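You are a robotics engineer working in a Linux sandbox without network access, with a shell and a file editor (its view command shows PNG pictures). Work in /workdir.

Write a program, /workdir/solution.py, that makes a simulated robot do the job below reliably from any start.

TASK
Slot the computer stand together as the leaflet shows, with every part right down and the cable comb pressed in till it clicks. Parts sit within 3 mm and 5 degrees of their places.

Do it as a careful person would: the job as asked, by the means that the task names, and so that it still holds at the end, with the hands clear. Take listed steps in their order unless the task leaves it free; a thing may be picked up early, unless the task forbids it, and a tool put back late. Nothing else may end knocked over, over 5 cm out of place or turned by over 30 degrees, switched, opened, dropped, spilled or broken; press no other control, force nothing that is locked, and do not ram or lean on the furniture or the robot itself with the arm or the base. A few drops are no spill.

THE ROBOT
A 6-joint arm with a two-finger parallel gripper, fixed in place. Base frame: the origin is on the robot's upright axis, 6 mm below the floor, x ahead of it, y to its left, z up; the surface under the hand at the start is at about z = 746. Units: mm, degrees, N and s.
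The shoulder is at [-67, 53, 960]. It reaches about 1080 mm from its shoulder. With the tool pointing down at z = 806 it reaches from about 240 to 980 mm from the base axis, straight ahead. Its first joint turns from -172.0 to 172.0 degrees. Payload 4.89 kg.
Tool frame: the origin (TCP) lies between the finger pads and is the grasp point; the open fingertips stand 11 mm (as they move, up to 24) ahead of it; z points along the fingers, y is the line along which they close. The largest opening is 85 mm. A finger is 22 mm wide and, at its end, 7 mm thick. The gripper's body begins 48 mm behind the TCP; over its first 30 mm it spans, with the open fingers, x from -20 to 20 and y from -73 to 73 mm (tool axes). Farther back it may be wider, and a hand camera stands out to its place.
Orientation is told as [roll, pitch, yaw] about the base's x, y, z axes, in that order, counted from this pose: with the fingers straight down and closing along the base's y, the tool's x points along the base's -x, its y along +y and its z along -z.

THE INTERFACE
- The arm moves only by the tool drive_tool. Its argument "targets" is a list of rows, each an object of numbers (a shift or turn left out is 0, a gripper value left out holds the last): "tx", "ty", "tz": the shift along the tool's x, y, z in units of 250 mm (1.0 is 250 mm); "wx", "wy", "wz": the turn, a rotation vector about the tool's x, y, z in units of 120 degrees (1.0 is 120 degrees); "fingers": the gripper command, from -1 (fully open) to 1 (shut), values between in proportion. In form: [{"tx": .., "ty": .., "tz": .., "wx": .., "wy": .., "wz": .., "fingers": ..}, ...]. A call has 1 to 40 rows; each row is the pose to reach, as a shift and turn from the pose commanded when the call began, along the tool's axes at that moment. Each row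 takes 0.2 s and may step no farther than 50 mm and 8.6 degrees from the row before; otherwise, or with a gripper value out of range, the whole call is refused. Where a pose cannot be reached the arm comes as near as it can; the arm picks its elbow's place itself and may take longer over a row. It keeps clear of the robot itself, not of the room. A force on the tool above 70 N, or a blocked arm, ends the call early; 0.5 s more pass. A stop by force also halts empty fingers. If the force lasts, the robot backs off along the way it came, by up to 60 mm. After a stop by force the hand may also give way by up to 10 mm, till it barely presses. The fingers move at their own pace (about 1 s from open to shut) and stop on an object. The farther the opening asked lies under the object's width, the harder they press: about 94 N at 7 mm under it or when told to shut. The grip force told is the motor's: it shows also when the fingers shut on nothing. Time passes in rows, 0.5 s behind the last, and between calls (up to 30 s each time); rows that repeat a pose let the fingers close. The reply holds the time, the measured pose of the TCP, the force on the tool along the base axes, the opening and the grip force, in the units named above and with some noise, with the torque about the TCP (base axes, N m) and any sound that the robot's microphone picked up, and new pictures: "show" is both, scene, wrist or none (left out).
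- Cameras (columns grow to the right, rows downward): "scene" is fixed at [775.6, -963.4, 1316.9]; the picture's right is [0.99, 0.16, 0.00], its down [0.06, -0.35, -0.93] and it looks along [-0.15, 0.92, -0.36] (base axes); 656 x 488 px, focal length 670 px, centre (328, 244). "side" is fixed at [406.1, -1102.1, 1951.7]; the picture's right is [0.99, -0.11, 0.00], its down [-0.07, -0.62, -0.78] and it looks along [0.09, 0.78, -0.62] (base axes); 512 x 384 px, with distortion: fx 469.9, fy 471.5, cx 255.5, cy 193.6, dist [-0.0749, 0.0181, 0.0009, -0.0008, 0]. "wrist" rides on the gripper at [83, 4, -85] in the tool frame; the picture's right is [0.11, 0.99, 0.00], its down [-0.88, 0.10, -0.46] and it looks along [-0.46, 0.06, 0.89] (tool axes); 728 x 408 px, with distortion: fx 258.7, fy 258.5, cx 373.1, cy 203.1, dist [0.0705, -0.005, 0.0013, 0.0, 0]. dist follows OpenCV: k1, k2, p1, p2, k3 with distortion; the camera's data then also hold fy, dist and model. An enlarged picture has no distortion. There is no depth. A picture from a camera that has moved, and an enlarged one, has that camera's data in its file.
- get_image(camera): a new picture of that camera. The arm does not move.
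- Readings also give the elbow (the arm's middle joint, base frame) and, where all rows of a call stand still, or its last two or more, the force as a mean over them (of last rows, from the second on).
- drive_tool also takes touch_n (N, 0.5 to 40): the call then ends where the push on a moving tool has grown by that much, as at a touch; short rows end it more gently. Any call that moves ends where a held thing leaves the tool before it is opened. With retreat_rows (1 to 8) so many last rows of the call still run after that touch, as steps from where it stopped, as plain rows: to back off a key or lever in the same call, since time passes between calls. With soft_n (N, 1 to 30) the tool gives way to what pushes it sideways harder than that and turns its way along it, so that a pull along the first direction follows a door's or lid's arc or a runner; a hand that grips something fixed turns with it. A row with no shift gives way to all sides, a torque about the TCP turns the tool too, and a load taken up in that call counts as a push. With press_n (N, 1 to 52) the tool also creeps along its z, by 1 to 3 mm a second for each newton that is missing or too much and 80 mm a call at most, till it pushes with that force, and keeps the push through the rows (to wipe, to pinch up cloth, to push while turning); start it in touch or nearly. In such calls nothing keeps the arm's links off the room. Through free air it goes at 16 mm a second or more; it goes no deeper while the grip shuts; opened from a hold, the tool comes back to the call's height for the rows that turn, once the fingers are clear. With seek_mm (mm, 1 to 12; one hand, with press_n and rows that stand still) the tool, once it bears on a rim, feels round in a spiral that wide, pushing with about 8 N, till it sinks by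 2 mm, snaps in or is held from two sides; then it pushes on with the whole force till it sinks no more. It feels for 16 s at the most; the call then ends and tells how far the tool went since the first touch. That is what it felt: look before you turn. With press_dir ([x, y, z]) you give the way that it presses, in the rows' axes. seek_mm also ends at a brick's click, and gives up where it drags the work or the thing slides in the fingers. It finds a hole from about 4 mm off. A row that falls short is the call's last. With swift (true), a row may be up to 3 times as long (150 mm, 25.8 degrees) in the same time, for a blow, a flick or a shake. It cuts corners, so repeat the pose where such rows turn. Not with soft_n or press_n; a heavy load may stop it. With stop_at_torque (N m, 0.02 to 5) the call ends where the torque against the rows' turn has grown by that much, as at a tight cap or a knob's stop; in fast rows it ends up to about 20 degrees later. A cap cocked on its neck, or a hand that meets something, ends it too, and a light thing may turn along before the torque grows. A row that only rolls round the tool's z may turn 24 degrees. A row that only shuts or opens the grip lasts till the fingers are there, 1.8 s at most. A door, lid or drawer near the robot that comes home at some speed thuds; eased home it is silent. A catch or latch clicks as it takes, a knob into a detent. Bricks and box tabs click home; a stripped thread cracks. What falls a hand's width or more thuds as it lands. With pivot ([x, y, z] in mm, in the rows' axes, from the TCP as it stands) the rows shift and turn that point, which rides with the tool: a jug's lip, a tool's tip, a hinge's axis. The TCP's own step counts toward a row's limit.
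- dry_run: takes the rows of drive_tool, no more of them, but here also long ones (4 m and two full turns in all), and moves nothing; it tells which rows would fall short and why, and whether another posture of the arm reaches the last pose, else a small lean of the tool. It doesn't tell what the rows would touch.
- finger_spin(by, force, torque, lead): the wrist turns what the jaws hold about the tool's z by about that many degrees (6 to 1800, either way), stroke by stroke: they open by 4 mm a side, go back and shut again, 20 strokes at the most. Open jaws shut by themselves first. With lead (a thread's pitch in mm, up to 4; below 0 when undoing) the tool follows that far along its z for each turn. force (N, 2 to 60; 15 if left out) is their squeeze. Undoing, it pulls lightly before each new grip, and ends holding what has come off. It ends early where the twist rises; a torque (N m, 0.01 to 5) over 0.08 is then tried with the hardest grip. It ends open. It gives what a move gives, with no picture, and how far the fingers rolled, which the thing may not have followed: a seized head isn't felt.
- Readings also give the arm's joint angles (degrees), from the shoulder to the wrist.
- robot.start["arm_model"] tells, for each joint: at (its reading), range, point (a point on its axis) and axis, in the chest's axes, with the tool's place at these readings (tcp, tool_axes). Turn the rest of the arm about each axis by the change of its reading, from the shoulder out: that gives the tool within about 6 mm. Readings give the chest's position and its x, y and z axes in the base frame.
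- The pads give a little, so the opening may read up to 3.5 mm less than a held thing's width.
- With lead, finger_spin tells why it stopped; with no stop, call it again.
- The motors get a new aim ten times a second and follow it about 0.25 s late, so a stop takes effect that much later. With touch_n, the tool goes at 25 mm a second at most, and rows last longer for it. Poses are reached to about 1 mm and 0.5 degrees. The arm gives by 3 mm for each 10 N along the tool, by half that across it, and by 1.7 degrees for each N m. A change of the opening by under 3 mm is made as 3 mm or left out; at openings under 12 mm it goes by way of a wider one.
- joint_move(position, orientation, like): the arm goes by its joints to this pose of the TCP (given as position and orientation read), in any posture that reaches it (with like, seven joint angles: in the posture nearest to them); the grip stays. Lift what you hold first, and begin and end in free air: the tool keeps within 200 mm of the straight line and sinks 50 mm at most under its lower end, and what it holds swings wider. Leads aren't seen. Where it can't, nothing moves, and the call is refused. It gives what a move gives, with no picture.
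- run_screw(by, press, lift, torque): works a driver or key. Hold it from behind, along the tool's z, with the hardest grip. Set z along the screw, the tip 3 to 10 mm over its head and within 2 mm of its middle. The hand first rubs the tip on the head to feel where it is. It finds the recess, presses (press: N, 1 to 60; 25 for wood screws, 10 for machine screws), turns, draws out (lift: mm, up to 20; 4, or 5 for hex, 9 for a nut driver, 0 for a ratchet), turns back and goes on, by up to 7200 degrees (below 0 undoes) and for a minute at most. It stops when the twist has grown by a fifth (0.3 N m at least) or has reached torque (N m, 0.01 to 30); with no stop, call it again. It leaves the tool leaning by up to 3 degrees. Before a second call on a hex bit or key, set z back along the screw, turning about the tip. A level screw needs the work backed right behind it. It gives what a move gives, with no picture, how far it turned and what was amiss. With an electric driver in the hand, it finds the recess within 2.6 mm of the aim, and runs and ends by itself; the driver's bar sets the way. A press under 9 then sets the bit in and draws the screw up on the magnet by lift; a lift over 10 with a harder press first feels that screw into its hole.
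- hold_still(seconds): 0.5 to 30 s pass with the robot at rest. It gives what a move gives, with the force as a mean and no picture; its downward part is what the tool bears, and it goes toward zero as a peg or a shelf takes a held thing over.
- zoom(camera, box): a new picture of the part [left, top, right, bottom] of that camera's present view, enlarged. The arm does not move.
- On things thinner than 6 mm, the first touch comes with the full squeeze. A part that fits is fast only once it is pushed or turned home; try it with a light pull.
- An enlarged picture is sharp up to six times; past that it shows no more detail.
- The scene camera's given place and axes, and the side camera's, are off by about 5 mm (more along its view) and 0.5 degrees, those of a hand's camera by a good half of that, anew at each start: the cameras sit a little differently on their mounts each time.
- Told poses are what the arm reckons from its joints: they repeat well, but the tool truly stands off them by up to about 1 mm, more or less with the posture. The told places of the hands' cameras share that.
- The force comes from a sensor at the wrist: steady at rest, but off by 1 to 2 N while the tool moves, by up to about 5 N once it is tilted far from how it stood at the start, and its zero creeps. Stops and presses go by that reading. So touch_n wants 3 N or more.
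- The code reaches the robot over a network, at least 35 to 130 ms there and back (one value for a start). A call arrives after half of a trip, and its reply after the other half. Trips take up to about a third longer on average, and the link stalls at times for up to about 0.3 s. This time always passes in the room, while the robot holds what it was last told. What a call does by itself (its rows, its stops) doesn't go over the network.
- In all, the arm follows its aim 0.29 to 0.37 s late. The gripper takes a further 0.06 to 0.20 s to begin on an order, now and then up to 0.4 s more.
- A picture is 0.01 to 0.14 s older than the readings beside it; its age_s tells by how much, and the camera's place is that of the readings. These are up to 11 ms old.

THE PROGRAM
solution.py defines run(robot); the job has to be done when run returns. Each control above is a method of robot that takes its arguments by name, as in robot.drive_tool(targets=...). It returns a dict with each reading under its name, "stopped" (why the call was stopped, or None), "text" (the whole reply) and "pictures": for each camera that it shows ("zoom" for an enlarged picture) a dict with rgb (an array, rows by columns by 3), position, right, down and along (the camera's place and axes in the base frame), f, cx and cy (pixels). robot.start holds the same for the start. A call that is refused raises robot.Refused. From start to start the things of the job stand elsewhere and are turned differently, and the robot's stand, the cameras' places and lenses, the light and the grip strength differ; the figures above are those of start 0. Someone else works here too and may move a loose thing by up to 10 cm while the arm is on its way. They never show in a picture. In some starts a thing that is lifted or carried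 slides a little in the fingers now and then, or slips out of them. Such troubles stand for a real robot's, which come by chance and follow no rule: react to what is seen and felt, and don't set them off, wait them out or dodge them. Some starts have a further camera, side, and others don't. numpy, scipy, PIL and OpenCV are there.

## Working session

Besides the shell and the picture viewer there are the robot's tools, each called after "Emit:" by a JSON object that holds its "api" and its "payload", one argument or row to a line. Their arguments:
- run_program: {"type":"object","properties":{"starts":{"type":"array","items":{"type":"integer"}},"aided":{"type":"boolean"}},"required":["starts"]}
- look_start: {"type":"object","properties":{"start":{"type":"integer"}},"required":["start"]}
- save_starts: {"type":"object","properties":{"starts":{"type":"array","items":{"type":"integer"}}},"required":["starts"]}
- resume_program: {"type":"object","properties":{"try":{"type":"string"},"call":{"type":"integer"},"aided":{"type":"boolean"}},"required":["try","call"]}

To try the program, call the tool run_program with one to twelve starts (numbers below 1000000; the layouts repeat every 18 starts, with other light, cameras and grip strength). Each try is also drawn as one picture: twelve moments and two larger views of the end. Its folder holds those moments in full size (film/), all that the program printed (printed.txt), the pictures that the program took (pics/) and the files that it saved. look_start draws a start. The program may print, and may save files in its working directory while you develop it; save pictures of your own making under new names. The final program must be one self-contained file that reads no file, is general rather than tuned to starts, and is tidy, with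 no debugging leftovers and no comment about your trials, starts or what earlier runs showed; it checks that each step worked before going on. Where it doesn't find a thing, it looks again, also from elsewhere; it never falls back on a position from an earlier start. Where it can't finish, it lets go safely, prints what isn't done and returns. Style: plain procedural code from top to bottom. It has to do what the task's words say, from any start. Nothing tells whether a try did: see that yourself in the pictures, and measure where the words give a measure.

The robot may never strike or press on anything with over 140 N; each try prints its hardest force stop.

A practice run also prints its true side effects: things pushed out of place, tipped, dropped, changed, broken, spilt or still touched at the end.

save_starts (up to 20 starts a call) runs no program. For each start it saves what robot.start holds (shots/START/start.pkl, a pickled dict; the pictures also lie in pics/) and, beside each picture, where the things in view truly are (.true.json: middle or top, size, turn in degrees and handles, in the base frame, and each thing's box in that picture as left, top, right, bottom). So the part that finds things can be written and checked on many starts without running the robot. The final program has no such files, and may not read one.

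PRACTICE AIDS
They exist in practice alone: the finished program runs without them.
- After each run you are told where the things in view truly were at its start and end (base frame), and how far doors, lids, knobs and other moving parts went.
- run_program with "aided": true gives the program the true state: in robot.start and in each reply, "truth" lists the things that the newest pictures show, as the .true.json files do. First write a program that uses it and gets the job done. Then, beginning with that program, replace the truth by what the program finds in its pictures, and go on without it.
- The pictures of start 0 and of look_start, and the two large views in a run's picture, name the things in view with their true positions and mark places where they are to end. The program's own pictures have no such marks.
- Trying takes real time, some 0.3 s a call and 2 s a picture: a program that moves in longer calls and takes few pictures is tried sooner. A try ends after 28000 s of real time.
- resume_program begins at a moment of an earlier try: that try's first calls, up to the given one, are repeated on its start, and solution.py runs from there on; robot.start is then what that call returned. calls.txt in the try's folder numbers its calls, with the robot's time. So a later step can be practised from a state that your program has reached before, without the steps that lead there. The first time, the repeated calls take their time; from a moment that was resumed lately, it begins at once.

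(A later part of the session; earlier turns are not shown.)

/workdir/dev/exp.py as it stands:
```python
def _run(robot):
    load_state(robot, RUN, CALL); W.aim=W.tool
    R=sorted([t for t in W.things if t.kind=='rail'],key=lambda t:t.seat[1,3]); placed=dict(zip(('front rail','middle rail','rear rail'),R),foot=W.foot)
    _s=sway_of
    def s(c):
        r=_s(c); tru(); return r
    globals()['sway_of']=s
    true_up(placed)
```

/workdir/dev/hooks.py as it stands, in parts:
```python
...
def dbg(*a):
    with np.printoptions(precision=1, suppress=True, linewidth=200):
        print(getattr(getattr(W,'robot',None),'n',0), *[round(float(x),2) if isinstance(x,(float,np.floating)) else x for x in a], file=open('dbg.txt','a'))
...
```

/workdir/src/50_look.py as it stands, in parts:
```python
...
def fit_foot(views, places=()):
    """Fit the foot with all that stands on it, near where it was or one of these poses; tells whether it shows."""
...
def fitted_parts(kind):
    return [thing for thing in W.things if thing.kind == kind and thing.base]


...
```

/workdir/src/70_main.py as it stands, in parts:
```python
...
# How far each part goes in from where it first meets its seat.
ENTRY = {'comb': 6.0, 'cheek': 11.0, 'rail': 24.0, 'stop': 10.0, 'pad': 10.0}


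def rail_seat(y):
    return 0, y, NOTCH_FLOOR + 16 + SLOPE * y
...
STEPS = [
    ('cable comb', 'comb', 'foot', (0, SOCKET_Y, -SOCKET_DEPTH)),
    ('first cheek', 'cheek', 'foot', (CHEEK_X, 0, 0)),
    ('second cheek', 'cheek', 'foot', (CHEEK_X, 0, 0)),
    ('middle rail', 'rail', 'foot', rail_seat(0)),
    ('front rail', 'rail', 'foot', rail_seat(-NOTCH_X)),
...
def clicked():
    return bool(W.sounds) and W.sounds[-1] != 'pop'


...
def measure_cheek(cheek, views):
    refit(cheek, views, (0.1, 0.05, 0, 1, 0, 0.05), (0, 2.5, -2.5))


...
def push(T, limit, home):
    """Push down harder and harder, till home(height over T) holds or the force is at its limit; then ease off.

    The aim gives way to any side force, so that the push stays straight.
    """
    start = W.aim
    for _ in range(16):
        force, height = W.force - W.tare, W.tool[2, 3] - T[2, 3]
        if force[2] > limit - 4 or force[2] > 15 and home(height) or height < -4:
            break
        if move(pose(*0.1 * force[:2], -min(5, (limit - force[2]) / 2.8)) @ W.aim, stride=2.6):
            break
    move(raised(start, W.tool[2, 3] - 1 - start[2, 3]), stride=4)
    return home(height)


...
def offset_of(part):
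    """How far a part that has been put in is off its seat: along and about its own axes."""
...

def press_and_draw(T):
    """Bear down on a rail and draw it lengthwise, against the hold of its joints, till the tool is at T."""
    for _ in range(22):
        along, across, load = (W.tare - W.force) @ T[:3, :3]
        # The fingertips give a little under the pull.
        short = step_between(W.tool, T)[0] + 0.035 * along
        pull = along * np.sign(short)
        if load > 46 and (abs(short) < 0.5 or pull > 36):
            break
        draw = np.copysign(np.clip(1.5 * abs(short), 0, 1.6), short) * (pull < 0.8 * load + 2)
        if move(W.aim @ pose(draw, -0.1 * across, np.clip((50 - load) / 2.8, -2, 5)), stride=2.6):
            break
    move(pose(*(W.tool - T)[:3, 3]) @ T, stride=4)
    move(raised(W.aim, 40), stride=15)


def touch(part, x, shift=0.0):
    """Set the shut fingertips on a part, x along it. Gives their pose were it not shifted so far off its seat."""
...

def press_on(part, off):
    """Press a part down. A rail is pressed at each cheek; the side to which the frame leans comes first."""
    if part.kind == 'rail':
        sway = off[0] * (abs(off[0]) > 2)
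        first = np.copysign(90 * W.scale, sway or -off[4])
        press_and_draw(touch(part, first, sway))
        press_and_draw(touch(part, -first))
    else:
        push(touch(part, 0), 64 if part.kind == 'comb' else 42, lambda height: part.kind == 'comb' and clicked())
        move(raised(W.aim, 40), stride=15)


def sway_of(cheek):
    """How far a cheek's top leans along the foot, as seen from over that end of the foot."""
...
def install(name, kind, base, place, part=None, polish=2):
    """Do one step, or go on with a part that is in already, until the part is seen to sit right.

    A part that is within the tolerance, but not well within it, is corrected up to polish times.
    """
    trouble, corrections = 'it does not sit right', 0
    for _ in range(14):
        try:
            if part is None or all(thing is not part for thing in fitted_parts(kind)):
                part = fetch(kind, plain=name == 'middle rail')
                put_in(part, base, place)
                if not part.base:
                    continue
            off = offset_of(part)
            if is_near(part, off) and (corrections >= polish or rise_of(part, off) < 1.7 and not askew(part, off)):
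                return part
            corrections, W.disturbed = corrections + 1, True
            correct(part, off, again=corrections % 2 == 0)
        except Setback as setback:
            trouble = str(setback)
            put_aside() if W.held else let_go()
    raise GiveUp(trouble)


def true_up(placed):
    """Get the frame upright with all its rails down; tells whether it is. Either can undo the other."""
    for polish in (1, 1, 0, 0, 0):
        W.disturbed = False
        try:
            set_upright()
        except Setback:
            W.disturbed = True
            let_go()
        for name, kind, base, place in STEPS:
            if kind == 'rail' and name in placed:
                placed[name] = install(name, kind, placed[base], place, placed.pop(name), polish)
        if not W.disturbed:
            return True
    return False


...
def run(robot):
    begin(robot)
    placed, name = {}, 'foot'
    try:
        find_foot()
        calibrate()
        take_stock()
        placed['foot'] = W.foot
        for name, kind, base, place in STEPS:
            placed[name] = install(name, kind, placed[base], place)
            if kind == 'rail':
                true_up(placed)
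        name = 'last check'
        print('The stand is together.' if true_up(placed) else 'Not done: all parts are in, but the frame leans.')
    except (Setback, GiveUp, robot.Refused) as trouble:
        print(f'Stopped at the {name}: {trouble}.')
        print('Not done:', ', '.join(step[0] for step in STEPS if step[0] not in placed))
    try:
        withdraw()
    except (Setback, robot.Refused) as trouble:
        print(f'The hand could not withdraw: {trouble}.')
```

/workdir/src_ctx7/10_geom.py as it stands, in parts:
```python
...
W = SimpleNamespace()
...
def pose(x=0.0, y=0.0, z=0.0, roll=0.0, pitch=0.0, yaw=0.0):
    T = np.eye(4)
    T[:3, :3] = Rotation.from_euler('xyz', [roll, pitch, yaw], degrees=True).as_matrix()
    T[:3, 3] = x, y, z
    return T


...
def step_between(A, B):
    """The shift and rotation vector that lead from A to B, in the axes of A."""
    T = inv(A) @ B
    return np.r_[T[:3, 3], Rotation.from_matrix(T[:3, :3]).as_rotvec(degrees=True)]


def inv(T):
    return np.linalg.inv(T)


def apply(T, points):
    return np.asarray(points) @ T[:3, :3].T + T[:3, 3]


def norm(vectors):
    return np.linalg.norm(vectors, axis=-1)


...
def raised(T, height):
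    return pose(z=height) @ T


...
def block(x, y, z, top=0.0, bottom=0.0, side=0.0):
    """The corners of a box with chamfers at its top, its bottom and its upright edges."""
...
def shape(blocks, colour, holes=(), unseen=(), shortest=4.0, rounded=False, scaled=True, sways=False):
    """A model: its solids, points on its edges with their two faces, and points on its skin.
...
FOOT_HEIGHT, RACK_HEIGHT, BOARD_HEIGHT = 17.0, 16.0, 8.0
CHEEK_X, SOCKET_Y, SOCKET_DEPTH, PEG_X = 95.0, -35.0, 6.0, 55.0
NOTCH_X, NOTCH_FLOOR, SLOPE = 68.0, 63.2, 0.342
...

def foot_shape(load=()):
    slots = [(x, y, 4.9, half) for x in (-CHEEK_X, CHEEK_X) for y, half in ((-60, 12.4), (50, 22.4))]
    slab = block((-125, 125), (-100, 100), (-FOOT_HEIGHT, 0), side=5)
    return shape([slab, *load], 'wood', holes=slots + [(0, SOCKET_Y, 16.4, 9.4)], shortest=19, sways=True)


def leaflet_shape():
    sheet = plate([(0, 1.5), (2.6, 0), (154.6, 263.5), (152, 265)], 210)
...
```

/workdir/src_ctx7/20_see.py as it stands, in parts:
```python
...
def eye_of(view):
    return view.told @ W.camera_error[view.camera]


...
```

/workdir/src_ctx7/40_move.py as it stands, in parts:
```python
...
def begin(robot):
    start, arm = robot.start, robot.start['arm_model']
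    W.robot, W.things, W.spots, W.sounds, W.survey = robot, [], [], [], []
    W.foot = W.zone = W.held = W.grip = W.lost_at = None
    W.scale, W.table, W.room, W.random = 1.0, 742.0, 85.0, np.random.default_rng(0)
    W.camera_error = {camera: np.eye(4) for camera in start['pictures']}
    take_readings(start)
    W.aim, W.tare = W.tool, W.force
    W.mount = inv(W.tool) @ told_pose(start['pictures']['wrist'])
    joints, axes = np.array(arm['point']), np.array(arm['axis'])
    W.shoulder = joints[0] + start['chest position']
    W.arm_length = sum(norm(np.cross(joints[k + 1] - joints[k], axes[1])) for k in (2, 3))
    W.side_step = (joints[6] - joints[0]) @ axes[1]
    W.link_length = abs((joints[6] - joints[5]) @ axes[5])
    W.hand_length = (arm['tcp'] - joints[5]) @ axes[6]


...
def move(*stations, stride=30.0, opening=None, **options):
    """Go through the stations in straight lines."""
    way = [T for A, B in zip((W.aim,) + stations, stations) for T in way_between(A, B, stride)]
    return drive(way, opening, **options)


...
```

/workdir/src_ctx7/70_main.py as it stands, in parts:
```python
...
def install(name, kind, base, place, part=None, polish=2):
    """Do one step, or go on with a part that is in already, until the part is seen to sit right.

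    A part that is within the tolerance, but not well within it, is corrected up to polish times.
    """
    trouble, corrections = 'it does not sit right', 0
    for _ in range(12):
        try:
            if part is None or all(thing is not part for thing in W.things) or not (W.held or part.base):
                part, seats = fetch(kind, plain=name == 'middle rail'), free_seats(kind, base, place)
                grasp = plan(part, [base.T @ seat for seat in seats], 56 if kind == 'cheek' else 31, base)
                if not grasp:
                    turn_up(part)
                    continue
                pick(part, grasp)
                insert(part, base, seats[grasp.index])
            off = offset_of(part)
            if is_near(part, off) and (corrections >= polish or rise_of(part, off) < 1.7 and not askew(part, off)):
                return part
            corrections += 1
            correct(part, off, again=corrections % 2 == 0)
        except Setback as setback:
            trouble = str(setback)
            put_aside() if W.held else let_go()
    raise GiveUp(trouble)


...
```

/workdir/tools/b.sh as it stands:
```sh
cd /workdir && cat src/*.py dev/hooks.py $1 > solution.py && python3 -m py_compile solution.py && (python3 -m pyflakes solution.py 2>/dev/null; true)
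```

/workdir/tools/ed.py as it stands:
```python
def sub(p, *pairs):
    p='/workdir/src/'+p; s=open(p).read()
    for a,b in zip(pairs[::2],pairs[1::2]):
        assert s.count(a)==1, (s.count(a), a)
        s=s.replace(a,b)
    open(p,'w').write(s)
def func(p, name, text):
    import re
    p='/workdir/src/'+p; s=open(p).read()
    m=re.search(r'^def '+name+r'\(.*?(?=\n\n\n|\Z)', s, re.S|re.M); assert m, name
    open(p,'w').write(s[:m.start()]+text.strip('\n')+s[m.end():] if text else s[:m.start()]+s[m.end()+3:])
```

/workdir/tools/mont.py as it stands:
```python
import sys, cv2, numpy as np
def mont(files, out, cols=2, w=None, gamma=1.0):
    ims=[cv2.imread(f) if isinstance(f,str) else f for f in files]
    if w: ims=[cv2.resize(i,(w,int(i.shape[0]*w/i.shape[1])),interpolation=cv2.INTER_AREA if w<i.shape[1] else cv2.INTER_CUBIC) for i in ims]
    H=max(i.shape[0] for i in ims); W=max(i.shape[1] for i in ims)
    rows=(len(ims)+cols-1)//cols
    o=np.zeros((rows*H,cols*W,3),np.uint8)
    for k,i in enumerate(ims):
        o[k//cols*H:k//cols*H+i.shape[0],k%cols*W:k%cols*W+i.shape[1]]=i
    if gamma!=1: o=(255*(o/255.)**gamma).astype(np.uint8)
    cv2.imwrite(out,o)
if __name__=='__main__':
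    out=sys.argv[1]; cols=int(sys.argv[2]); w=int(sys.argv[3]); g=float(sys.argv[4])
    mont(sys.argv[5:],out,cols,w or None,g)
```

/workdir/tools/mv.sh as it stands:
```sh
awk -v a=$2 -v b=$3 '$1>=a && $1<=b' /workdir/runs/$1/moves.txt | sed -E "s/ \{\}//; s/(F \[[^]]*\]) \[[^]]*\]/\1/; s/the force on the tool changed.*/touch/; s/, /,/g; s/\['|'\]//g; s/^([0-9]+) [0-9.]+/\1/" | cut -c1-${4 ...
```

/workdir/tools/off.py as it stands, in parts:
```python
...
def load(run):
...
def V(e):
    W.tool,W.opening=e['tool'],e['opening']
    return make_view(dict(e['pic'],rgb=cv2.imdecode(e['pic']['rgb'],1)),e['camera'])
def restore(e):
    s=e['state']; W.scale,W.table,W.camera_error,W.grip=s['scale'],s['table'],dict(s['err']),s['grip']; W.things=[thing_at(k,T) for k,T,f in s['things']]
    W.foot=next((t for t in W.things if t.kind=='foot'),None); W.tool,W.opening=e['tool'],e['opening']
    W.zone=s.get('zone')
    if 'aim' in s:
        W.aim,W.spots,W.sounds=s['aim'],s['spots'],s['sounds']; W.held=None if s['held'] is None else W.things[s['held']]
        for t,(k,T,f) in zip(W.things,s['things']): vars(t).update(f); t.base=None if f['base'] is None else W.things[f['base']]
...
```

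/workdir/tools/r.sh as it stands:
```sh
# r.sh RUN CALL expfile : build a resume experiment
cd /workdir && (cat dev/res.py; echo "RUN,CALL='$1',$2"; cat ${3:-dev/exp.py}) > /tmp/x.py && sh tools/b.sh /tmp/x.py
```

```bash
cd /workdir && head -24 runs/048*/dbg.txt | cut -c1-170; grep -E "sway_of|press_and" runs/048*/dbg.txt | sed -E 's/cheek\(.*\) ->//' | awk '{printf "%s ", ($2=="sway_of")?$3:("P"$3$4)}' | cut -c1-900; echo; sh tools/mv.sh 048_start102 12 42 150
```

```text
4       fit_foot -> True foot(580,300,754 l0 s0.00 m0.86 h0.00 e0.89 true-1+0+0)
4       refit cheek(659,355,809 l3 s0.00 m0.00 h0.00 e0.00 true+0+1-0)
4     sway_of cheek(659,355,809 l3 s0.00 m0.00 h0.00 e0.00 true+0+1-0) -> 4.3
5  foot [579.0, 300.0] 35.0 si[-90.4  -0.   55. ]t3 si[97.7 -0.2 55. ]t3 sl[ 4.7 67.6 98. ]t0 pl[ 3.6 -0.1 75. ]t0 sl[  3.1 -66.9  53. ]t0 tool [181.1   0.7 162.1] F [0. 
9       fit_foot -> True foot(580,300,754 l0 s0.00 m0.86 h0.75 e0.88 true-1-0+0)
9       refit cheek(505,248,809 l3 s0.00 m0.00 h0.00 e0.00 true+0+0-0)
9     sway_of cheek(505,248,809 l3 s0.00 m0.00 h0.00 e0.00 true+0+0-0) -> 4.6
10  foot [579.0, 300.0] 35.0 si[-90.4  -0.3  55. ]t3 si[97.7  0.1 55. ]t3 sl[ 4.5 67.6 98. ]t0 pl[ 3.6 -0.1 75. ]t0 sl[  3.3 -66.9  53. ]t0 tool [-70.7   0.7 161. ] F [0.
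36     press_and_draw [-0.1  0.3 40.2]
40       fit_foot -> True foot(579,300,754 l0 s0.00 m0.87 h0.00 e0.91 true+0-0+0)
40       refit cheek(655,353,809 l2 s0.00 m0.00 h0.00 e0.00 true+0+1-0)
40     sway_of cheek(655,353,809 l2 s0.00 m0.00 h0.00 e0.00 true+0+1-0) -> -2.6
41  foot [579.0, 300.0] 35.0 si[-95.4  -0.3  55. ]t1 si[93.2  0.7 55. ]t2 sl[ -1.8  67.2 101. ]t2 pl[-1.4 -0.2 75. ]t0 sl[ -1.  -67.7  60. ]t5 tool [181.6   0.3 161.6] F 
45       fit_foot -> True foot(579,300,754 l0 s0.00 m0.80 h0.80 e0.82 true-0-0+0)
45       refit cheek(501,245,809 l2 s0.00 m0.00 h0.00 e0.00 true-0-0-0)
45     sway_of cheek(501,245,809 l2 s0.00 m0.00 h0.00 e0.00 true-0-0-0) -> -2.1
46  foot [579.0, 300.0] 35.0 si[-95.4  -0.2  55. ]t1 si[93.2  0.6 55. ]t2 sl[ -1.7  67.2 101. ]t2 pl[-1.4 -0.2 75. ]t0 sl[ -1.  -67.7  60. ]t5 tool [-71.3   1.1 161.4] F 
55     press_and_draw [ 1.4  0.8 40.3]
59       fit_foot -> True foot(579,300,754 l0 s0.00 m0.88 h0.00 e0.92 true+0-0+0)
59       refit cheek(656,354,809 l0 s0.00 m0.00 h0.00 e0.00 true-0+1-0)
59     sway_of cheek(656,354,809 l0 s0.00 m0.00 h0.00 e0.00 true-0+1-0) -> -0.1
60  foot [579.0, 300.0] 35.0 si[-93.2  -0.6  55. ]t1 si[94.6  0.9 55. ]t0 sl[  1.   67.7 103. ]t3 pl[ 0.8 -0.6 74. ]t0 sl[  0.4 -67.4  57. ]t3 tool [180.9   0.1 161.5] F 
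64       fit_foot -> True foot(580,300,753 l0 s0.00 m0.88 h0.77 e0.90 true-1-0+1)
64       refit cheek(503,246,809 l0 s0.00 m0.00 h0.00 e0.00 true-0-0-0)
4.3 4.6 P[-0.10.3 -2.6 -2.1 P[1.4 -0.1 0.6 P[0.4 P[-0.0.4 P[0.9 P[0.6 -0.1 -0.1 P[1. P[1. 0.8 3.9 P[0.7 1.7 2.1 P[0.5 0.7 1.0 P[0.1 P[0.3 0.5 3.6 P[0.3 1.4 1.7 P[0.3 0.5 0.8 P[0.4 P[0.2 1.3 4.1 P[-0.80.1 0.0 0.1 P[0.7 P[1.3 

12 set_upright 11 {'touch_n': 5} [583.7,302.9,864.6] [0.0,0.0,34.9] F [0.1,-0.4,1.1] w 0.0 20.8 j7 -17.7 []
13 press_and_draw 3 [583.7,302.8,864.5] [0.1,-0.2,34.9] F [0.3,2.6,11.0] w 0.0 20.7 j7 -17.7 []
14 press_and_draw 3 [583.5,302.8,864.5] [-0.1,-0.5,34.9] F [3.0,3.8,20.9] w 0.0 21.1 j7 -17.7 []
15 press_and_draw 3 [583.4,302.8,864.5] [-0.2,-0.6,34.9] F [3.4,3.9,31.6] w 0.0 21.3 j7 -17.7 []
16 press_and_draw 3 [580.7,300.9,863.9] [-0.1,-0.5,34.9] F [-1.0,2.0,43.1] w 0.0 21.3 j7 -17.7 []
17 press_and_draw 2 [580.6,300.9,863.9] [-0.2,-0.6,34.9] F [0.8,3.0,47.3] w 0.0 20.6 j7 -17.7 []
18 press_and_draw 1 [580.5,300.8,863.9] [-0.3,-0.9,34.9] F [6.5,4.8,48.4] w 0.0 21.0 j7 -17.7 []
19 press_and_draw 1 [580.3,300.7,864.0] [-0.2,-1.1,34.9] F [8.5,7.9,49.8] w 0.0 20.7 j7 -17.8 []
20 press_and_draw 1 [580.2,300.6,864.0] [-0.3,-1.3,34.9] F [10.6,8.8,49.2] w 0.0 20.8 j7 -17.8 []
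21 press_and_draw 1 [579.9,300.5,864.1] [-0.3,-1.7,34.9] F [14.2,12.1,48.2] w 0.0 20.7 j7 -17.9 []
22 press_and_draw 1 [579.7,300.4,864.1] [-0.3,-2.0,34.9] F [17.6,13.7,49.9] w 0.0 21.3 j7 -17.9 []
23 press_and_draw 1 [576.7,298.2,864.7] [-0.4,-1.4,34.9] F [13.2,9.3,51.3] w 0.0 21.4 j7 -17.9 []
24 press_and_draw 1 [576.7,298.2,864.7] [-0.3,-1.3,34.9] F [10.4,8.8,52.0] w 0.0 20.5 j7 -17.9 []
25 press_and_draw 1 [576.9,298.3,864.6] [-0.3,-0.9,34.9] F [5.6,4.5,51.0] w 0.0 20.9 j7 -17.8 []
26 press_and_draw 1 [576.9,298.4,864.6] [-0.4,-0.7,34.9] F [3.4,1.1,49.0] w 0.0 21.2 j7 -17.8 []
27 press_and_draw 1 [577.1,298.5,864.6] [-0.3,-0.5,34.9] F [-2.7,-1.0,52.3] w 0.0 21.1 j7 -17.8 []
28 press_and_draw 1 [577.2,298.8,864.2] [-0.4,-0.4,34.9] F [-4.5,-4.0,50.9] w 0.0 20.7 j7 -17.7 []
29 press_and_draw 1 [578.2,299.1,864.3] [-0.3,-0.4,34.9] F [-4.6,-3.2,48.3] w 0.0 21.3 j7 -17.7 []
30 press_and_draw 1 [580.4,300.9,864.1] [-0.4,-0.5,34.9] F [-0.9,-3.0,47.6] w 0.0 21.3 j7 -17.6 []
31 press_and_draw 1 [580.3,300.8,864.1] [-0.4,-0.6,34.9] F [0.0,-0.4,49.5] w 0.0 20.8 j7 -17.7 []
32 press_and_draw 1 [580.1,300.7,864.1] [-0.4,-0.7,34.9] F [2.8,0.4,49.1] w 0.0 21.2 j7 -17.6 []
33 press_and_draw 1 [580.0,300.6,864.1] [-0.3,-0.9,34.9] F [5.2,4.1,50.5] w 0.0 21.6 j7 -17.7 []
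34 press_and_draw 1 [578.8,299.8,864.0] [-0.4,-0.9,34.9] F [6.2,3.9,50.4] w 0.0 21.1 j7 -17.7 []
35 press_and_draw 7 [578.9,299.7,864.2] [0.0,-0.1,34.9] F [0.4,-0.2,0.3] w 0.0 22.3 j7 -17.8 []
36 press_and_draw 3 [579.6,299.8,904.3] [0.0,-0.1,34.9] F [0.3,0.2,-0.3] w 0.0 22.7 j7 -17.8 []
37 sway_of 13 [727.5,404.6,923.6] [0.0,-0.1,34.9] F [0.0,-0.2,-0.1] w 85.3 0.1 j7 -13.6 []
42 sway_of 15 [520.5,260.0,923.4] [0.0,-0.1,34.9] F [0.4,-0.1,-0.1] w 85.3 0.0 j7 -20.1 []
```

```bash
cd /workdir && grep -vE "fit_foot|refit" runs/048*/dbg.txt | sed -E 's/(cheek|rail)\(([0-9,]*) .*\) ->/\1\2/; s/foot \[579.0, 300.0\] 35.0//; s/tool.*//; s/ +/ /g' | awk '$1>=64 && $1<=330' | grep -v "install\|press_on" | awk '!($2 ~ /^si/ && (++k)%2==0)' | cut -c1-150; sh tools/mv.sh 048_start102 82 120 110
```

```text
64 sway_of cheek503,246,809 0.6
65 si[-93.2 -0.6 55. ]t1 si[94.6 0.9 55. ]t0 sl[ 1. 67.7 103. ]t3 pl[ 0.8 -0.6 74. ]t0 sl[ 0.4 -67.4 57. ]t3 
65 set_upright 4s
73 offset_of rail580,300,829 [ 0. -0.2 0. -0. -0. 0.1]
81 offset_of rail617,245,811 [-1.4 -0.2 5.1 0. -3.3 0.3]
91 press_and_draw [ 0.4 -0.2 40.8]
102 press_and_draw [-0. 0.4 40.1]
110 offset_of rail620,246,806 [ 2.3 -0.2 0.5 -0. -0.2 0.2]
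118 offset_of rail544,358,861 [ 5.5 -0.1 9.6 0. 5.6 0.1]
129 press_and_draw [ 0.9 0.7 39.5]
137 press_and_draw [ 0.6 0.2 39.2]
145 offset_of rail540,355,852 [-0.7 -0.1 -0. 0. -0.3 0.2]
149 sway_of cheek656,354,809 -0.1
154 sway_of cheek502,246,809 -0.1
155 si[-94. -0.1 55. ]t0 si[94. 0.1 55. ]t0 sl[-0.4 67.4 97. ]t0 pl[ 0. -0. 74.]t0 sl[ 0.4 -67.4 56. ]t3 
155 set_upright
163 offset_of rail579,300,829 [-0.2 -0.1 0. -0. 0. 0.1]
171 offset_of rail617,244,811 [-1.6 0. 5.1 -0. -2.9 0.3]
180 press_and_draw [ 1. 0.6 40.8]
188 press_and_draw [ 1. 0.5 40.4]
196 offset_of rail619,246,806 [ 1.3 -0.3 0.1 -0. -0.3 0.2]
204 offset_of rail544,357,852 [ 3.9 -0.1 0. -0. -0.2 0.2]
208 sway_of cheek659,356,809 0.8
213 sway_of cheek504,247,809 3.9
214 si[-91.8 -0.5 55. ]t3 si[96.8 0.6 55. ]t3 sl[ 4.6 67.6 98. ]t0 pl[ 3.6 -0.1 75. ]t0 sl[ 2.7 -67.7 52. ]t0 
223 press_and_draw [ 0.7 0.3 40.3]
227 sway_of cheek657,355,809 1.7
232 sway_of cheek504,247,809 2.1
233 si[-91.8 -0.3 55. ]t1 si[95.4 0.3 55. ]t1 sl[ 2.4 67.9 98. ]t0 pl[ 2.2 -0.3 75. ]t0 sl[ 1.8 -67.2 54. ]t1 
242 press_and_draw [ 0.5 0.4 40.8]
246 sway_of cheek656,355,809 0.7
251 sway_of cheek503,246,809 1.0
252 si[-93.2 -0.6 55. ]t1 si[95.4 0.3 55. ]t0 sl[ 1. 67.7 97. ]t0 pl[ 1.4 0.2 74. ]t0 sl[ 0.4 -67.4 55. ]t2 
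252 set_upright 4s
260 offset_of rail580,300,829 [ 0.5 -0.2 0. -0. 0. 0.3]
268 offset_of rail618,245,809 [-1.2 -0.2 3.5 0. -2.5 0.2]
277 press_and_draw [ 0.1 -0.2 40.4]
285 press_and_draw [ 0.3 0.4 40.7]
293 offset_of rail619,245,806 [ 0.8 -0.3 0.5 -0. -0.6 0.2]
301 offset_of rail544,357,852 [ 3.3 -0. 0.1 -0. -0.2 0.2]
305 sway_of cheek659,356,809 0.5
310 sway_of cheek504,247,809 3.6
311 si[-91.8 -0.5 55. ]t3 si[96.8 0.6 55. ]t2 sl[ 4. 66.8 98. ]t0 pl[ 3.6 -0.1 75. ]t0 sl[ 2.7 -67.7 52. ]t0 
320 press_and_draw [ 0.3 0.3 40.4]
324 sway_of cheek657,355,809 1.4
329 sway_of cheek503,246,809 1.7
330 si[-92.7 0.3 55. ]t1 si[95.4 0.2 55. ]t1 sl[ 1.9 67.1 98. ]t0 pl[ 1.4 0.2 75. ]t0 sl[ 1.7 -67.2 54. ]t2 
82 press_on 10 [691.2,296.5,871.4] [0.0,-0.1,34.9] F [0.3,-0.5,-0.2] w 0.0 25.1 j7 -20.8 []
83 press_on 11 {'touch_n': 5} [692.1,296.6,841.9] [0.0,-0.1,34.9] F [0.2,-0.1,1.5] w 0.0 20.5 j7 -20.8 []
84 press_and_draw 3 [691.7,296.5,841.6] [0.1,-0.2,34.9] F [0.9,2.7,10.3] w 0.0 21.0 j7 -20.9 []
85 press_and_draw 2 [691.6,296.4,841.6] [0.0,-0.3,34.9] F [1.3,2.9,20.1] w 0.0 20.7 j7 -20.8 []
86 press_and_draw 2 [691.6,296.4,841.5] [-0.1,-0.5,34.9] F [2.1,3.3,29.7] w 0.0 20.8 j7 -20.8 []
87 press_and_draw 2 [691.5,296.4,841.4] [-0.2,-0.6,34.9] F [2.4,4.0,39.6] w 0.0 20.5 j7 -20.8 []
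88 press_and_draw 2 [691.4,296.4,841.4] [-0.3,-0.7,34.9] F [3.3,4.1,47.2] w 0.0 20.6 j7 -20.8 []
89 press_and_draw 1 [691.3,296.3,841.4] [-0.4,-0.8,34.9] F [5.3,4.8,48.9] w 0.0 20.3 j7 -20.8 []
90 press_and_draw 7 [691.5,296.3,841.6] [0.0,-0.1,34.9] F [0.5,-0.3,0.8] w 0.0 24.4 j7 -20.8 []
91 press_and_draw 3 [691.3,296.5,881.8] [0.0,-0.1,34.9] F [0.5,0.0,-0.7] w 0.0 24.8 j7 -20.8 []
92 press_on 13 [545.1,194.5,871.2] [0.0,-0.1,34.9] F [0.4,-0.3,0.3] w 0.0 25.1 j7 -27.9 []
93 press_on 11 {'touch_n': 5} [545.6,194.7,841.5] [0.0,-0.1,34.9] F [0.0,-0.1,1.8] w 0.0 21.4 j7 -27.9 []
94 press_and_draw 3 [545.4,194.6,841.4] [0.0,-0.3,34.9] F [2.1,3.9,14.2] w 0.0 21.5 j7 -28.0 []
95 press_and_draw 2 [545.3,194.5,841.3] [-0.1,-0.4,34.9] F [2.9,4.6,23.7] w 0.0 20.8 j7 -28.0 []
96 press_and_draw 2 [545.2,194.5,841.3] [-0.1,-0.6,34.9] F [3.5,5.5,35.2] w 0.0 20.7 j7 -28.0 []
97 press_and_draw 2 [545.1,194.4,841.2] [-0.2,-0.7,34.9] F [2.0,5.1,48.6] w 0.0 21.0 j7 -28.0 []
98 press_and_draw 1 [544.3,193.6,841.2] [-0.2,-1.2,34.9] F [0.8,5.5,49.3] w 0.0 21.4 j7 -28.1 []
99 press_and_draw 1 [544.3,193.7,841.2] [-0.4,-1.2,34.9] F [1.6,3.2,49.0] w 0.0 21.6 j7 -28.1 []
100 press_and_draw 1 [544.5,193.9,841.2] [-0.5,-1.0,34.9] F [0.2,-0.2,52.1] w 0.0 21.2 j7 -28.0 []
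101 press_and_draw 6 [545.0,194.2,841.7] [0.0,-0.2,34.9] F [0.4,0.3,3.2] w 0.0 21.4 j7 -28.0 []
102 press_and_draw 3 [544.9,193.8,881.1] [0.0,-0.1,34.9] F [0.1,-0.5,-0.6] w 0.0 24.9 j7 -28.0 []
103 offset_of 12 [640.3,322.5,953.3] [0.0,-0.1,34.9] F [0.4,-0.5,-0.1] w 50.3 0.2 j7 -17.5 []
107 offset_of 10 [696.5,240.2,953.7] [0.0,-0.1,34.9] F [0.2,0.2,0.2] w 50.3 0.1 j7 -25.6 []
111 offset_of 14 [563.1,433.6,994.5] [0.0,-0.1,34.9] F [0.6,-0.6,0.0] w 50.3 0.0 j7 -5.8 []
115 offset_of 10 [620.4,351.4,994.7] [0.0,-0.1,34.9] F [-0.1,0.2,-0.1] w 50.3 0.1 j7 -14.5 []
119 press_on 10 [618.8,409.5,917.3] [0.0,-0.1,34.9] F [0.2,-0.4,0.4] w 0.0 23.2 j7 -9.8 []
120 press_on 10 {'touch_n': 5} [618.8,409.4,889.0] [0.0,-0.1,34.9] F [0.6,0.1,2.5] w 0.0 21.0 j7 -9.8 []
```

```bash
cd /workdir; awk '$1==208' runs/048*/dbg.txt | cut -c1-150; cat tools/sh2.py; python3 tools/sh2.py 048_start102:206r 048_start102:207r 048_start102:208r 048_start102:207
```

```text
208       fit_foot -> True foot(582,302,754 l0 s0.00 m0.67 h0.01 e0.70 true-3-2+0)
208       refit cheek(659,356,809 l1 s0.00 m0.00 h0.00 e0.00 true-1-0-0)
208     sway_of cheek(659,356,809 l1 s0.00 m0.00 h0.00 e0.00 true-1-0-0) -> 0.8
exec(open('/workdir/tools/off.py').read())
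# usage: sh2.py run:n[r] ... : pictures from several runs, 2 per row
ims=[]; cur=None
for a in sys.argv[1:]:
    r,n=a.split(':')
    if r!=cur: L=load('/workdir/runs/'+r); cur=r
    raw=n.endswith('r'); n=int(n.rstrip('r'))
    i=min(range(len(L)),key=lambda i:abs(L[i]['n']-n)); j=next((j for j in range(i,len(L)) if L[j]['tag']!=L[i]['tag']),i)
    restore(L[j]); v=V(L[i]); print(r,L[i]['n'],L[i]['tag']); ims.append(cv2.resize(draw(v,[] if raw else W.things),(560,315)))
if len(ims)%2 and len(ims)>1: ims.append(0*ims[0])
cv2.imwrite('/workdir/v/a.png',np.vstack([np.hstack(ims[k:k+2]) for k in range(0,len(ims),2)]))
048_start102 206 true_up/set_upright/sway_of
048_start102 207 true_up/set_upright/sway_of
048_start102 208 true_up/set_upright/sway_of
048_start102 207 true_up/set_upright/sway_of
```

View /workdir/v/a.png

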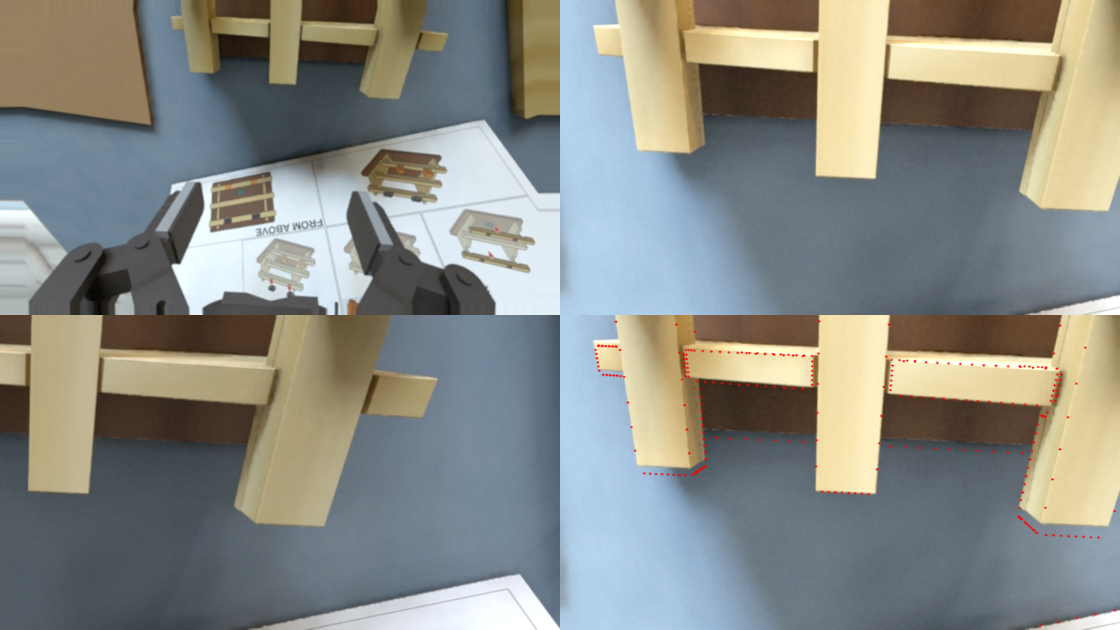

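```bash
cd /workdir && cat tools/off.py | head -40; cat > tools/t_sway.py <<'E'
exec(open('/workdir/tools/off.py').read())
for r in sys.argv[1:]:
    L=load('/workdir/runs/'+r); i=0; out=[]
    while i<len(L):
        if L[i]['tag'].endswith('sway_of') and L[i]['camera']=='wrist':
            j=i
            while j+1<len(L) and L[j+1]['n']==L[j]['n']+1 and L[j+1]['camera']=='wrist': j+=1
            restore(L[i]); W.foot=W.things[0]; views=[V(e) for e in L[i:j+1]]
            for t,(k,T,f) in zip(W.things,L[i]['state']['things']): vars(t).update(f); t.base=None if f['base'] is None else W.things[f['base']]
            tf=[t for t in L[i]['truth'] if t['name']=='stand foot'][0]['centre']; err=lambda T:-apply(inv(T),tf)[0]
            eye=eye_of(views[0])[:3,3]; cheek=min(fitted_parts('cheek'),key=lambda c:norm(c.T[:3,3]-eye)); e0=err(W.foot.T)
            if L[i]['n']==206:
                _f=fit
                def fit(t,*a,**k):
                    x=err(t.T); m=_f(t,*a,**k); print(t.kind,'%.1f -> %.1f m%.2f h%.2f e%.2f'%(x,err(t.T),m,t.holes,t.ends)); return m
            fit_foot(views); measure_cheek(cheek,views)
            if L[i]['n']==206: fit=_f
            out.append('%d:%.1f>%.1f s%.1f'%(L[i]['n'],e0,err(W.foot.T),apply(inv(W.foot.T) @ cheek.T, (0, 0, NOTCH_FLOOR + 16))[0] - cheek.seat[0, 3])); i=j
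        i+=1
    print(r,' | '.join(out))
E
python3 tools/t_sway.py 048_start102
```

```text
import sys,glob,pickle,types,time
sys.path.insert(0,'/workdir/tools')
from mont import mont
exec(''.join(open(f).read() for f in sorted(glob.glob('/workdir/src/*.py')))+open('/workdir/dev/hooks.py').read())
np.set_printoptions(precision=2,suppress=True,linewidth=200)
def dbg(*a): print(*[round(float(x),2) if isinstance(x,(float,np.floating)) else x for x in a])
def load(run):
    f=open(run+'/log.pkl','rb'); D=pickle.load(f)
    if 'log' not in D:
        D=dict(start=D,log=[])
        try:
            while True: D['log'].append(pickle.load(f))
        except Exception: pass
    begin(types.SimpleNamespace(start=D['start']))
    for k in [k for k in SHAPES if k.startswith('hand')]: del SHAPES[k]
    S=[V(e) for e in D['log'] if e['tag'].startswith('take_stock')]
    if S: W.black=gripper_colour(S)
    return D['log']
def V(e):
    W.tool,W.opening=e['tool'],e['opening']
    return make_view(dict(e['pic'],rgb=cv2.imdecode(e['pic']['rgb'],1)),e['camera'])
def restore(e):
    s=e['state']; W.scale,W.table,W.camera_error,W.grip=s['scale'],s['table'],dict(s['err']),s['grip']; W.things=[thing_at(k,T) for k,T,f in s['things']]
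    W.foot=next((t for t in W.things if t.kind=='foot'),None); W.tool,W.opening=e['tool'],e['opening']
    W.zone=s.get('zone')
    if 'aim' in s:
        W.aim,W.spots,W.sounds=s['aim'],s['spots'],s['sounds']; W.held=None if s['held'] is None else W.things[s['held']]
        for t,(k,T,f) in zip(W.things,s['things']): vars(t).update(f); t.base=None if f['base'] is None else W.things[f['base']]
def alltruth(L):
    seen={}
    for e in L:
        for t in e['truth'] or []:
            if not any(u['name']==t['name'] and norm(np.subtract(u['centre'],t['centre']))<10 for u in seen.values()): seen[len(seen)]=t
    f=[t for t in seen.values() if t['name']=='stand foot'][0]
    W.scale=f['size'][0]/250; W.table=f['foot_top_z'][0]
    return true_things(seen.values())
def draw(view,things,g=0.7,hand=False,offs=None):
    im=(255*(view.rgb[...,::-1]/max(np.percentile(view.rgb,99),60)).clip(0,1)**g).astype(np.uint8).copy()
    for t in things:
        sh=edges_in_sight(t,eye_of(view)[:3,3],[o for o in things if o is not t]+[view.hand])
stand 0.1 -> 0.0 m0.90 h0.00 e0.90
stand 0.1 -> 0.0 m0.45 h0.00 e0.79
stand 0.1 -> 0.0 m0.34 h0.00 e0.80
stand 4.1 -> 3.4 m0.87 h0.72 e0.66
stand 4.1 -> 3.3 m0.39 h0.00 e0.64
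stand 4.1 -> 3.4 m0.27 h0.60 e0.60
stand -3.9 -> -5.7 m0.59 h0.85 e0.03
stand -3.9 -> -5.7 m0.24 h0.89 e0.03
stand -3.9 -> -5.8 m0.19 h0.81 e0.03
foot 3.4 -> 3.5 m0.67 h0.01 e0.70
cheek 0.3 -> 0.3 m0.62 h0.00 e0.66
cheek 0.3 -> 0.3 m0.62 h0.00 e0.62
cheek 0.3 -> 0.3 m0.41 h0.00 e0.62
048_start102 2:0.5>0.3 s4.3 | 7:0.3>0.6 s4.6 | 38:0.6>0.1 s-2.6 | 43:0.1>0.4 s-2.1 | 57:0.4>0.2 s-0.1 | 62:0.2>0.8 s0.6 | 147:0.3>0.1 s-0.1 | 152:0.1>0.6 s-0.1 | 206:0.1>3.5 s0.8 | 211:3.5>0.5 s3.9 | 225:0.5>0.1 s1.7 | 230:0.1>0.6 s2.1 | 244:0.6>-0.0 s0.7 | 249:-0.0>0.6 s1.0 | 303:0.2>3.4 s0.5 | 308:3.4>0.7 s3.6 | 322:0.7>-0.1 s1.4 | 327:-0.1>0.5 s1.7 | 341:0.5>0.2 s0.5 | 346:0.2>0.3 s0.8 | 400:0.5>3.5 s1.3 | 405:3.5>0.7 s4.1 | 436:0.7>0.1 s0.0 | 441:0.1>0.5 s0.1
```

```bash
cd /workdir && python3 - <<'E'
exec(open('tools/ed.py').read())
func('10_geom.py','foot_shape','''
def foot_shape(load=()):
    sides = [x for x in (-CHEEK_X, CHEEK_X) if all(abs(corners[:, 0].mean() - x) > 6 for corners in load)]
    slots = [(x, y, 4.9, half) for x in sides for y, half in ((-60, 12.4), (50, 22.4))]
    slab = block((-125, 125), (-100, 100), (-FOOT_HEIGHT, 0), side=5)
    return shape([slab, *load], 'wood', holes=slots + [(0, SOCKET_Y, 16.4, 9.4)], shortest=19, sways=True)
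''')
sub('40_move.py', "    W.camera_error = {camera", "    W.pushes = W.pushes_checked = 0\n    W.camera_error = {camera")
func('70_main.py','press_and_draw','''
def press_and_draw(T):
    """Bear down on a rail and draw it lengthwise, against the hold of its joints, till the tool is at T."""
    W.pushes += 1
    for _ in range(22):
        along, across, load = (W.tare - W.force) @ T[:3, :3]
        # The fingertips give under the pull, and so does a joint that has jammed.
        short = step_between(W.tool, T)[0] + 0.08 * along - 0.04 * np.clip(along, -10, 10)
        pull = along * np.sign(short)
        if load > 46 and (abs(short) < 0.5 or pull > 36) or W.tool[2, 3] < T[2, 3] - 4:
            break
        draw = np.copysign(np.clip(1.5 * abs(short), 0, 1.6), short) * (pull < 0.8 * load + 2)
        if move(W.aim @ pose(draw, -0.1 * across, np.clip((50 - load) / 2.8, -2, 5)), stride=2.6):
            break
    move(pose(*(W.tool - T)[:3, 3]) @ T, stride=4)
    move(raised(W.aim, 40), stride=15)
''')
func('70_main.py','press_on','''
def press_on(part, off):
    """Press a part down; a rail at each cheek, its higher end first."""
    if part.kind == 'rail':
        for side in (-1, 1):
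            press_and_draw(touch(part, np.copysign(90 * W.scale, side * off[4])))
    else:
        push(touch(part, 0), 64 if part.kind == 'comb' else 42, lambda height: part.kind == 'comb' and clicked())
        move(raised(W.aim, 40), stride=15)
''')
func('70_main.py','set_upright','''
def set_upright(rail):
    """The frame sways in its joints under any push. Draw it upright by this rail; tells whether that was needed.

    The rail is held down at the end to which the frame leans, since a jammed joint would lift that end.
    """
    before = W.pushes
    for tolerance in (0.9, 1.0, 1.2, 1.5, 1.8, 1.8):
        if W.pushes_checked == W.pushes:
            break
        sway = np.mean([sway_of(cheek) for cheek in fitted_parts('cheek')])
        for part in sum(map(fitted_parts, ('rail', 'stop', 'pad')), []):
            part.T = part.base.T @ pose(sway * part.seat[2, 3] / SWAY_HEIGHT) @ part.seat
        if abs(sway) < tolerance:
            W.pushes_checked = W.pushes
        else:
            shift = step_between(W.foot.T @ rail.seat, rail.T)[0]
            press_and_draw(touch(rail, np.copysign(90 * W.scale, shift), shift + np.copysign(0.3, shift)))
    return W.pushes > before
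''')
sub('70_main.py',
"(0, 0, NOTCH_FLOOR + 16))[0] - cheek.seat[0, 3]", "(0, 0, SWAY_HEIGHT))[0] - cheek.seat[0, 3]",
"""'stop': 10.0, 'pad': 10.0}
""", """'stop': 10.0, 'pad': 10.0}
# The height over the foot at which the frame's lean is measured.
SWAY_HEIGHT = 80.0
""",
"""    start = W.aim
    for _ in range(16):""", """    start, W.pushes = W.aim, W.pushes + 1
    for _ in range(16):""",
"""            off = offset_of(part)
            if is_near""", """            off = offset_of(part)
            if kind == 'rail' and set_upright(part):
                off = offset_of(part)
            if is_near""",
"corrections, W.disturbed = corrections + 1, True", "corrections += 1",
"""            if kind == 'rail':
                true_up(placed)""", """            if name == 'rear rail':
                true_up(placed)""")
func('70_main.py','true_up','''
def true_up(placed):
    """Check the rails till none needs a push, as setting one right can lift another; tells whether all is well."""
    for polish in (1, 1, 0, 0, 0):
        before = W.pushes
        for name, kind, base, place in STEPS:
            if kind == 'rail':
                placed[name] = install(name, kind, placed[base], place, placed.pop(name), polish)
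        if W.pushes == before:
            return True
    return False
''')
E
sh tools/r.sh 047_start102 678;  python3 tools/t_sway.py 048_start102 | tail -1
```

```text
048_start102 2:0.5>0.3 s4.3 | 7:0.3>0.6 s4.6 | 38:0.6>0.1 s-2.6 | 43:0.1>0.5 s-2.1 | 57:0.4>0.2 s-0.1 | 62:0.2>0.9 s0.5 | 147:0.3>0.1 s-0.1 | 152:0.1>0.6 s-0.1 | 206:0.1>0.0 s3.9 | 211:3.5>0.5 s3.9 | 225:0.5>0.1 s1.7 | 230:0.1>0.6 s2.0 | 244:0.6>-0.0 s0.7 | 249:-0.0>0.6 s0.9 | 303:0.2>0.1 s3.5 | 308:3.4>0.7 s3.6 | 322:0.7>-0.1 s1.4 | 327:-0.1>0.5 s1.7 | 341:0.5>0.2 s0.5 | 346:0.2>0.4 s0.8 | 400:0.5>0.1 s4.2 | 405:3.5>0.7 s4.1 | 436:0.7>0.1 s0.0 | 441:0.1>0.6 s0.1
```

Emit:
{"api": "resume_program", "payload": {
  "try": "047_start102",
  "call": 678,
  "aided": true
}}

```text
start 102: the program ran to its end; ended at 955 s after 25 calls; force stops 0; side effects: none; picture: runs/049_start102/film.png
truly, at the start (base frame, mm): stand foot middle [579.0, 300.0, 754.0], turned 35.0 degrees; side cheek middle [333.0, 598.0, 808.0], turned -23.0 degrees; side cheek middle [378.0, 578.0, 808.0], turned -23.0 degrees; slotted rail middle [821.0, 62.0, 765.0], turned -151.0 degrees; plain rail middle [790.0, 100.0, 765.0], turned 26.0 degrees; slotted rail middle [741.0, 174.0, 765.0], turned 24.0 degrees; front stop middle [264.0, 413.0, 765.0], turned -115.0 degrees; front stop middle [479.0, 536.0, 771.0], turned 157.0 degrees; rest pad middle [373.0, 311.0, 756.0], turned 85.0 degrees; rest pad middle [424.0, 559.0, 762.0], turned 157.0 degrees; cable comb middle [513.0, 645.0, 771.0], turned 85.0 degrees; rail board middle [781.0, 123.0, 749.0], turned -61.0 degrees
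truly, at the end (base frame, mm): stand foot middle [579.0, 300.0, 754.0], turned 35.0 degrees; side cheek middle [505.0, 248.0, 809.0], turned 35.0 degrees; side cheek middle [659.0, 356.0, 809.0], turned 35.0 degrees; slotted rail middle [544.0, 358.0, 852.0], turned -145.0 degrees; plain rail middle [582.0, 302.0, 829.0], turned 35.0 degrees; slotted rail middle [620.0, 247.0, 807.0], turned 35.0 degrees; front stop middle [576.0, 215.0, 828.0], turned -145.0 degrees; front stop middle [664.0, 278.0, 829.0], turned -145.0 degrees; rest pad middle [589.0, 390.0, 865.0], turned 35.0 degrees; rest pad middle [500.0, 327.0, 865.0], turned -145.0 degrees; cable comb middle [599.0, 272.0, 765.0], turned 35.0 degrees; computer stand leaflet middle [812.0, 552.0, 878.0], turned -38.0 degrees; rail board middle [781.0, 123.0, 749.0], turned -61.0 degrees; cheek rack middle [410.0, 565.0, 753.0], turned -23.0 degrees
```

```bash
cd /workdir && sed -i 's/load_state(robot, RUN, CALL); W.aim=W.tool/load_state(robot, RUN, CALL); W.aim=W.tool; W.pushes=1/' dev/exp.py && sh tools/r.sh 047_start102 678
cat > tools/fr.sh <<'E'
# frame story of a run
grep -vE "fit_foot|refit|install|press_on" /workdir/runs/$1/dbg.txt | sed -E 's/(cheek|rail)\(([0-9,]*) .*\) ->/\1\2/; s/foot \[[^]]*\] \S+//; s/tool.*//; s/ +/ /g' | awk -v a=${2:-0} -v b=${3:-9999} '$1>=a && $1<=b' | awk '!($2 ~ /^si/ && (++k)%2==1)' | cut -c1-150
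E
```

```text
(no output)
```

Emit:
{"api": "resume_program", "payload": {
  "try": "047_start102",
  "call": 678,
  "aided": true
}}

```text
start 102: the program ran to its end; ended at 1170 s after 206 calls; force stops 0; side effects: none; picture: runs/050_start102/film.png
truly, at the start (base frame, mm): stand foot middle [579.0, 300.0, 754.0], turned 35.0 degrees; side cheek middle [333.0, 598.0, 808.0], turned -23.0 degrees; side cheek middle [378.0, 578.0, 808.0], turned -23.0 degrees; slotted rail middle [821.0, 62.0, 765.0], turned -151.0 degrees; plain rail middle [790.0, 100.0, 765.0], turned 26.0 degrees; slotted rail middle [741.0, 174.0, 765.0], turned 24.0 degrees; front stop middle [264.0, 413.0, 765.0], turned -115.0 degrees; front stop middle [479.0, 536.0, 771.0], turned 157.0 degrees; rest pad middle [373.0, 311.0, 756.0], turned 85.0 degrees; rest pad middle [424.0, 559.0, 762.0], turned 157.0 degrees; cable comb middle [513.0, 645.0, 771.0], turned 85.0 degrees; rail board middle [781.0, 123.0, 749.0], turned -61.0 degrees
truly, at the end (base frame, mm): stand foot middle [579.0, 300.0, 754.0], turned 35.0 degrees; side cheek middle [502.0, 246.0, 809.0], turned 35.0 degrees; side cheek middle [656.0, 354.0, 809.0], turned 35.0 degrees; slotted rail middle [540.0, 355.0, 851.0], turned -145.0 degrees; plain rail middle [579.0, 300.0, 828.0], turned 35.0 degrees; slotted rail middle [618.0, 245.0, 806.0], turned 35.0 degrees; front stop middle [573.0, 213.0, 827.0], turned -145.0 degrees; front stop middle [662.0, 277.0, 827.0], turned -145.0 degrees; rest pad middle [585.0, 387.0, 864.0], turned 35.0 degrees; rest pad middle [496.0, 324.0, 864.0], turned -145.0 degrees; cable comb middle [599.0, 272.0, 765.0], turned 35.0 degrees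; computer stand leaflet middle [812.0, 552.0, 878.0], turned -38.0 degrees; rail board middle [781.0, 123.0, 749.0], turned -61.0 degrees; cheek rack middle [410.0, 565.0, 753.0], turned -23.0 degrees
```

```bash
cd /workdir && sh tools/fr.sh 050_start102 | head -60
```

```text
8 offset_of rail583,303,829 [ 3.2 -0. 0.4 0. 0.3 0.2]
12 sway_of cheek658,356,809 4.5
17 sway_of cheek505,248,809 4.5
18 si[-90.4 -0.2 55. ]t3 si[97.7 0. 55. ]t3 sl[ 4.6 67.6 98. ]t0 pl[ 3.6 -0.1 75. ]t0 sl[ 3.2 -66.9 53. ]t0 
40 press_and_draw [ 0.6 -0.2 39.8]
44 sway_of cheek655,354,809 -1.0
49 sway_of cheek502,246,809 -0.4
50 si[-94. 0. 55.]t0 si[94. -0. 55.]t1 sl[ -0.3 67.4 101. ]t2 pl[ 0. 0. 74.]t0 sl[ 0.3 -67.4 58. ]t4 
50 set_upright -> True
58 offset_of rail579,300,829 [-0.6 -0.1 -0. -0. -0. 0.2]
66 offset_of rail617,244,811 [ 1. -0.1 5.7 0. -4.2 0.2]
66 set_upright -> False
75 press_and_draw [ 0.2 -0. 41.2]
83 press_and_draw [ 0.1 -0.1 40.5]
91 offset_of rail619,246,807 [-0.2 0. 1.5 0. -0.2 0. ]
95 sway_of cheek658,356,809 5.1
100 sway_of cheek505,248,809 5.1
101 si[-90.4 -0.1 55. ]t4 si[97.7 -0.1 55. ]t3 sl[ 6.9 67.3 108. ]t6 pl[ 5. 0.2 75. ]t0 sl[ 3.1 -66.9 52. ]t0 
117 press_and_draw [-2.2 0.1 40.3]
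121 sway_of cheek656,354,809 -0.9
126 sway_of cheek502,246,809 -0.6
127 si[-94. -0.1 55. ]t0 si[94. 0.1 55. ]t0 sl[ -0.4 67.4 102. ]t2 pl[ 0. -0. 74.]t0 sl[ -0.4 -66.8 52. ]t0 
127 set_upright -> True
135 offset_of rail617,244,805 [ 2. -0.1 0. -0. -0.1 -0.1]
143 offset_of rail541,355,856 [-0.3 -0.2 4.1 0. 2.4 0.1]
143 set_upright -> False
151 press_and_draw [ 0.1 -0.4 39.6]
163 press_and_draw [ 0.2 0.1 40. ]
171 offset_of rail540,355,852 [-1.2 0. 0.2 0. -0.3 0.2]
175 sway_of cheek656,354,809 -0.5
180 sway_of cheek502,246,809 -0.4
181 si[-94. -0.1 55. ]t0 si[94. 0.1 55. ]t0 sl[-0.4 67.4 97. ]t0 pl[ 0. 0. 74.]t0 sl[ 0.4 -67.4 52. ]t0 
181 set_upright -> False
189 offset_of rail579,300,828 [-0.5 -0.2 0. 0. -0. 0.1]
189 set_upright -> False
197 offset_of rail618,245,805 [-0.8 -0.1 -0. 0. -0.3 0.2]
197 set_upright -> False
205 offset_of rail540,355,852 [-0.7 -0.1 0. 0. -0.1 0.1]
205 set_upright -> False
205 true_up -> True 21s
206 VERDICT 10 worst 1.5
206 real 323.99 robot 303.7 cpu 21.88 pics 101 clock 1169.0
```

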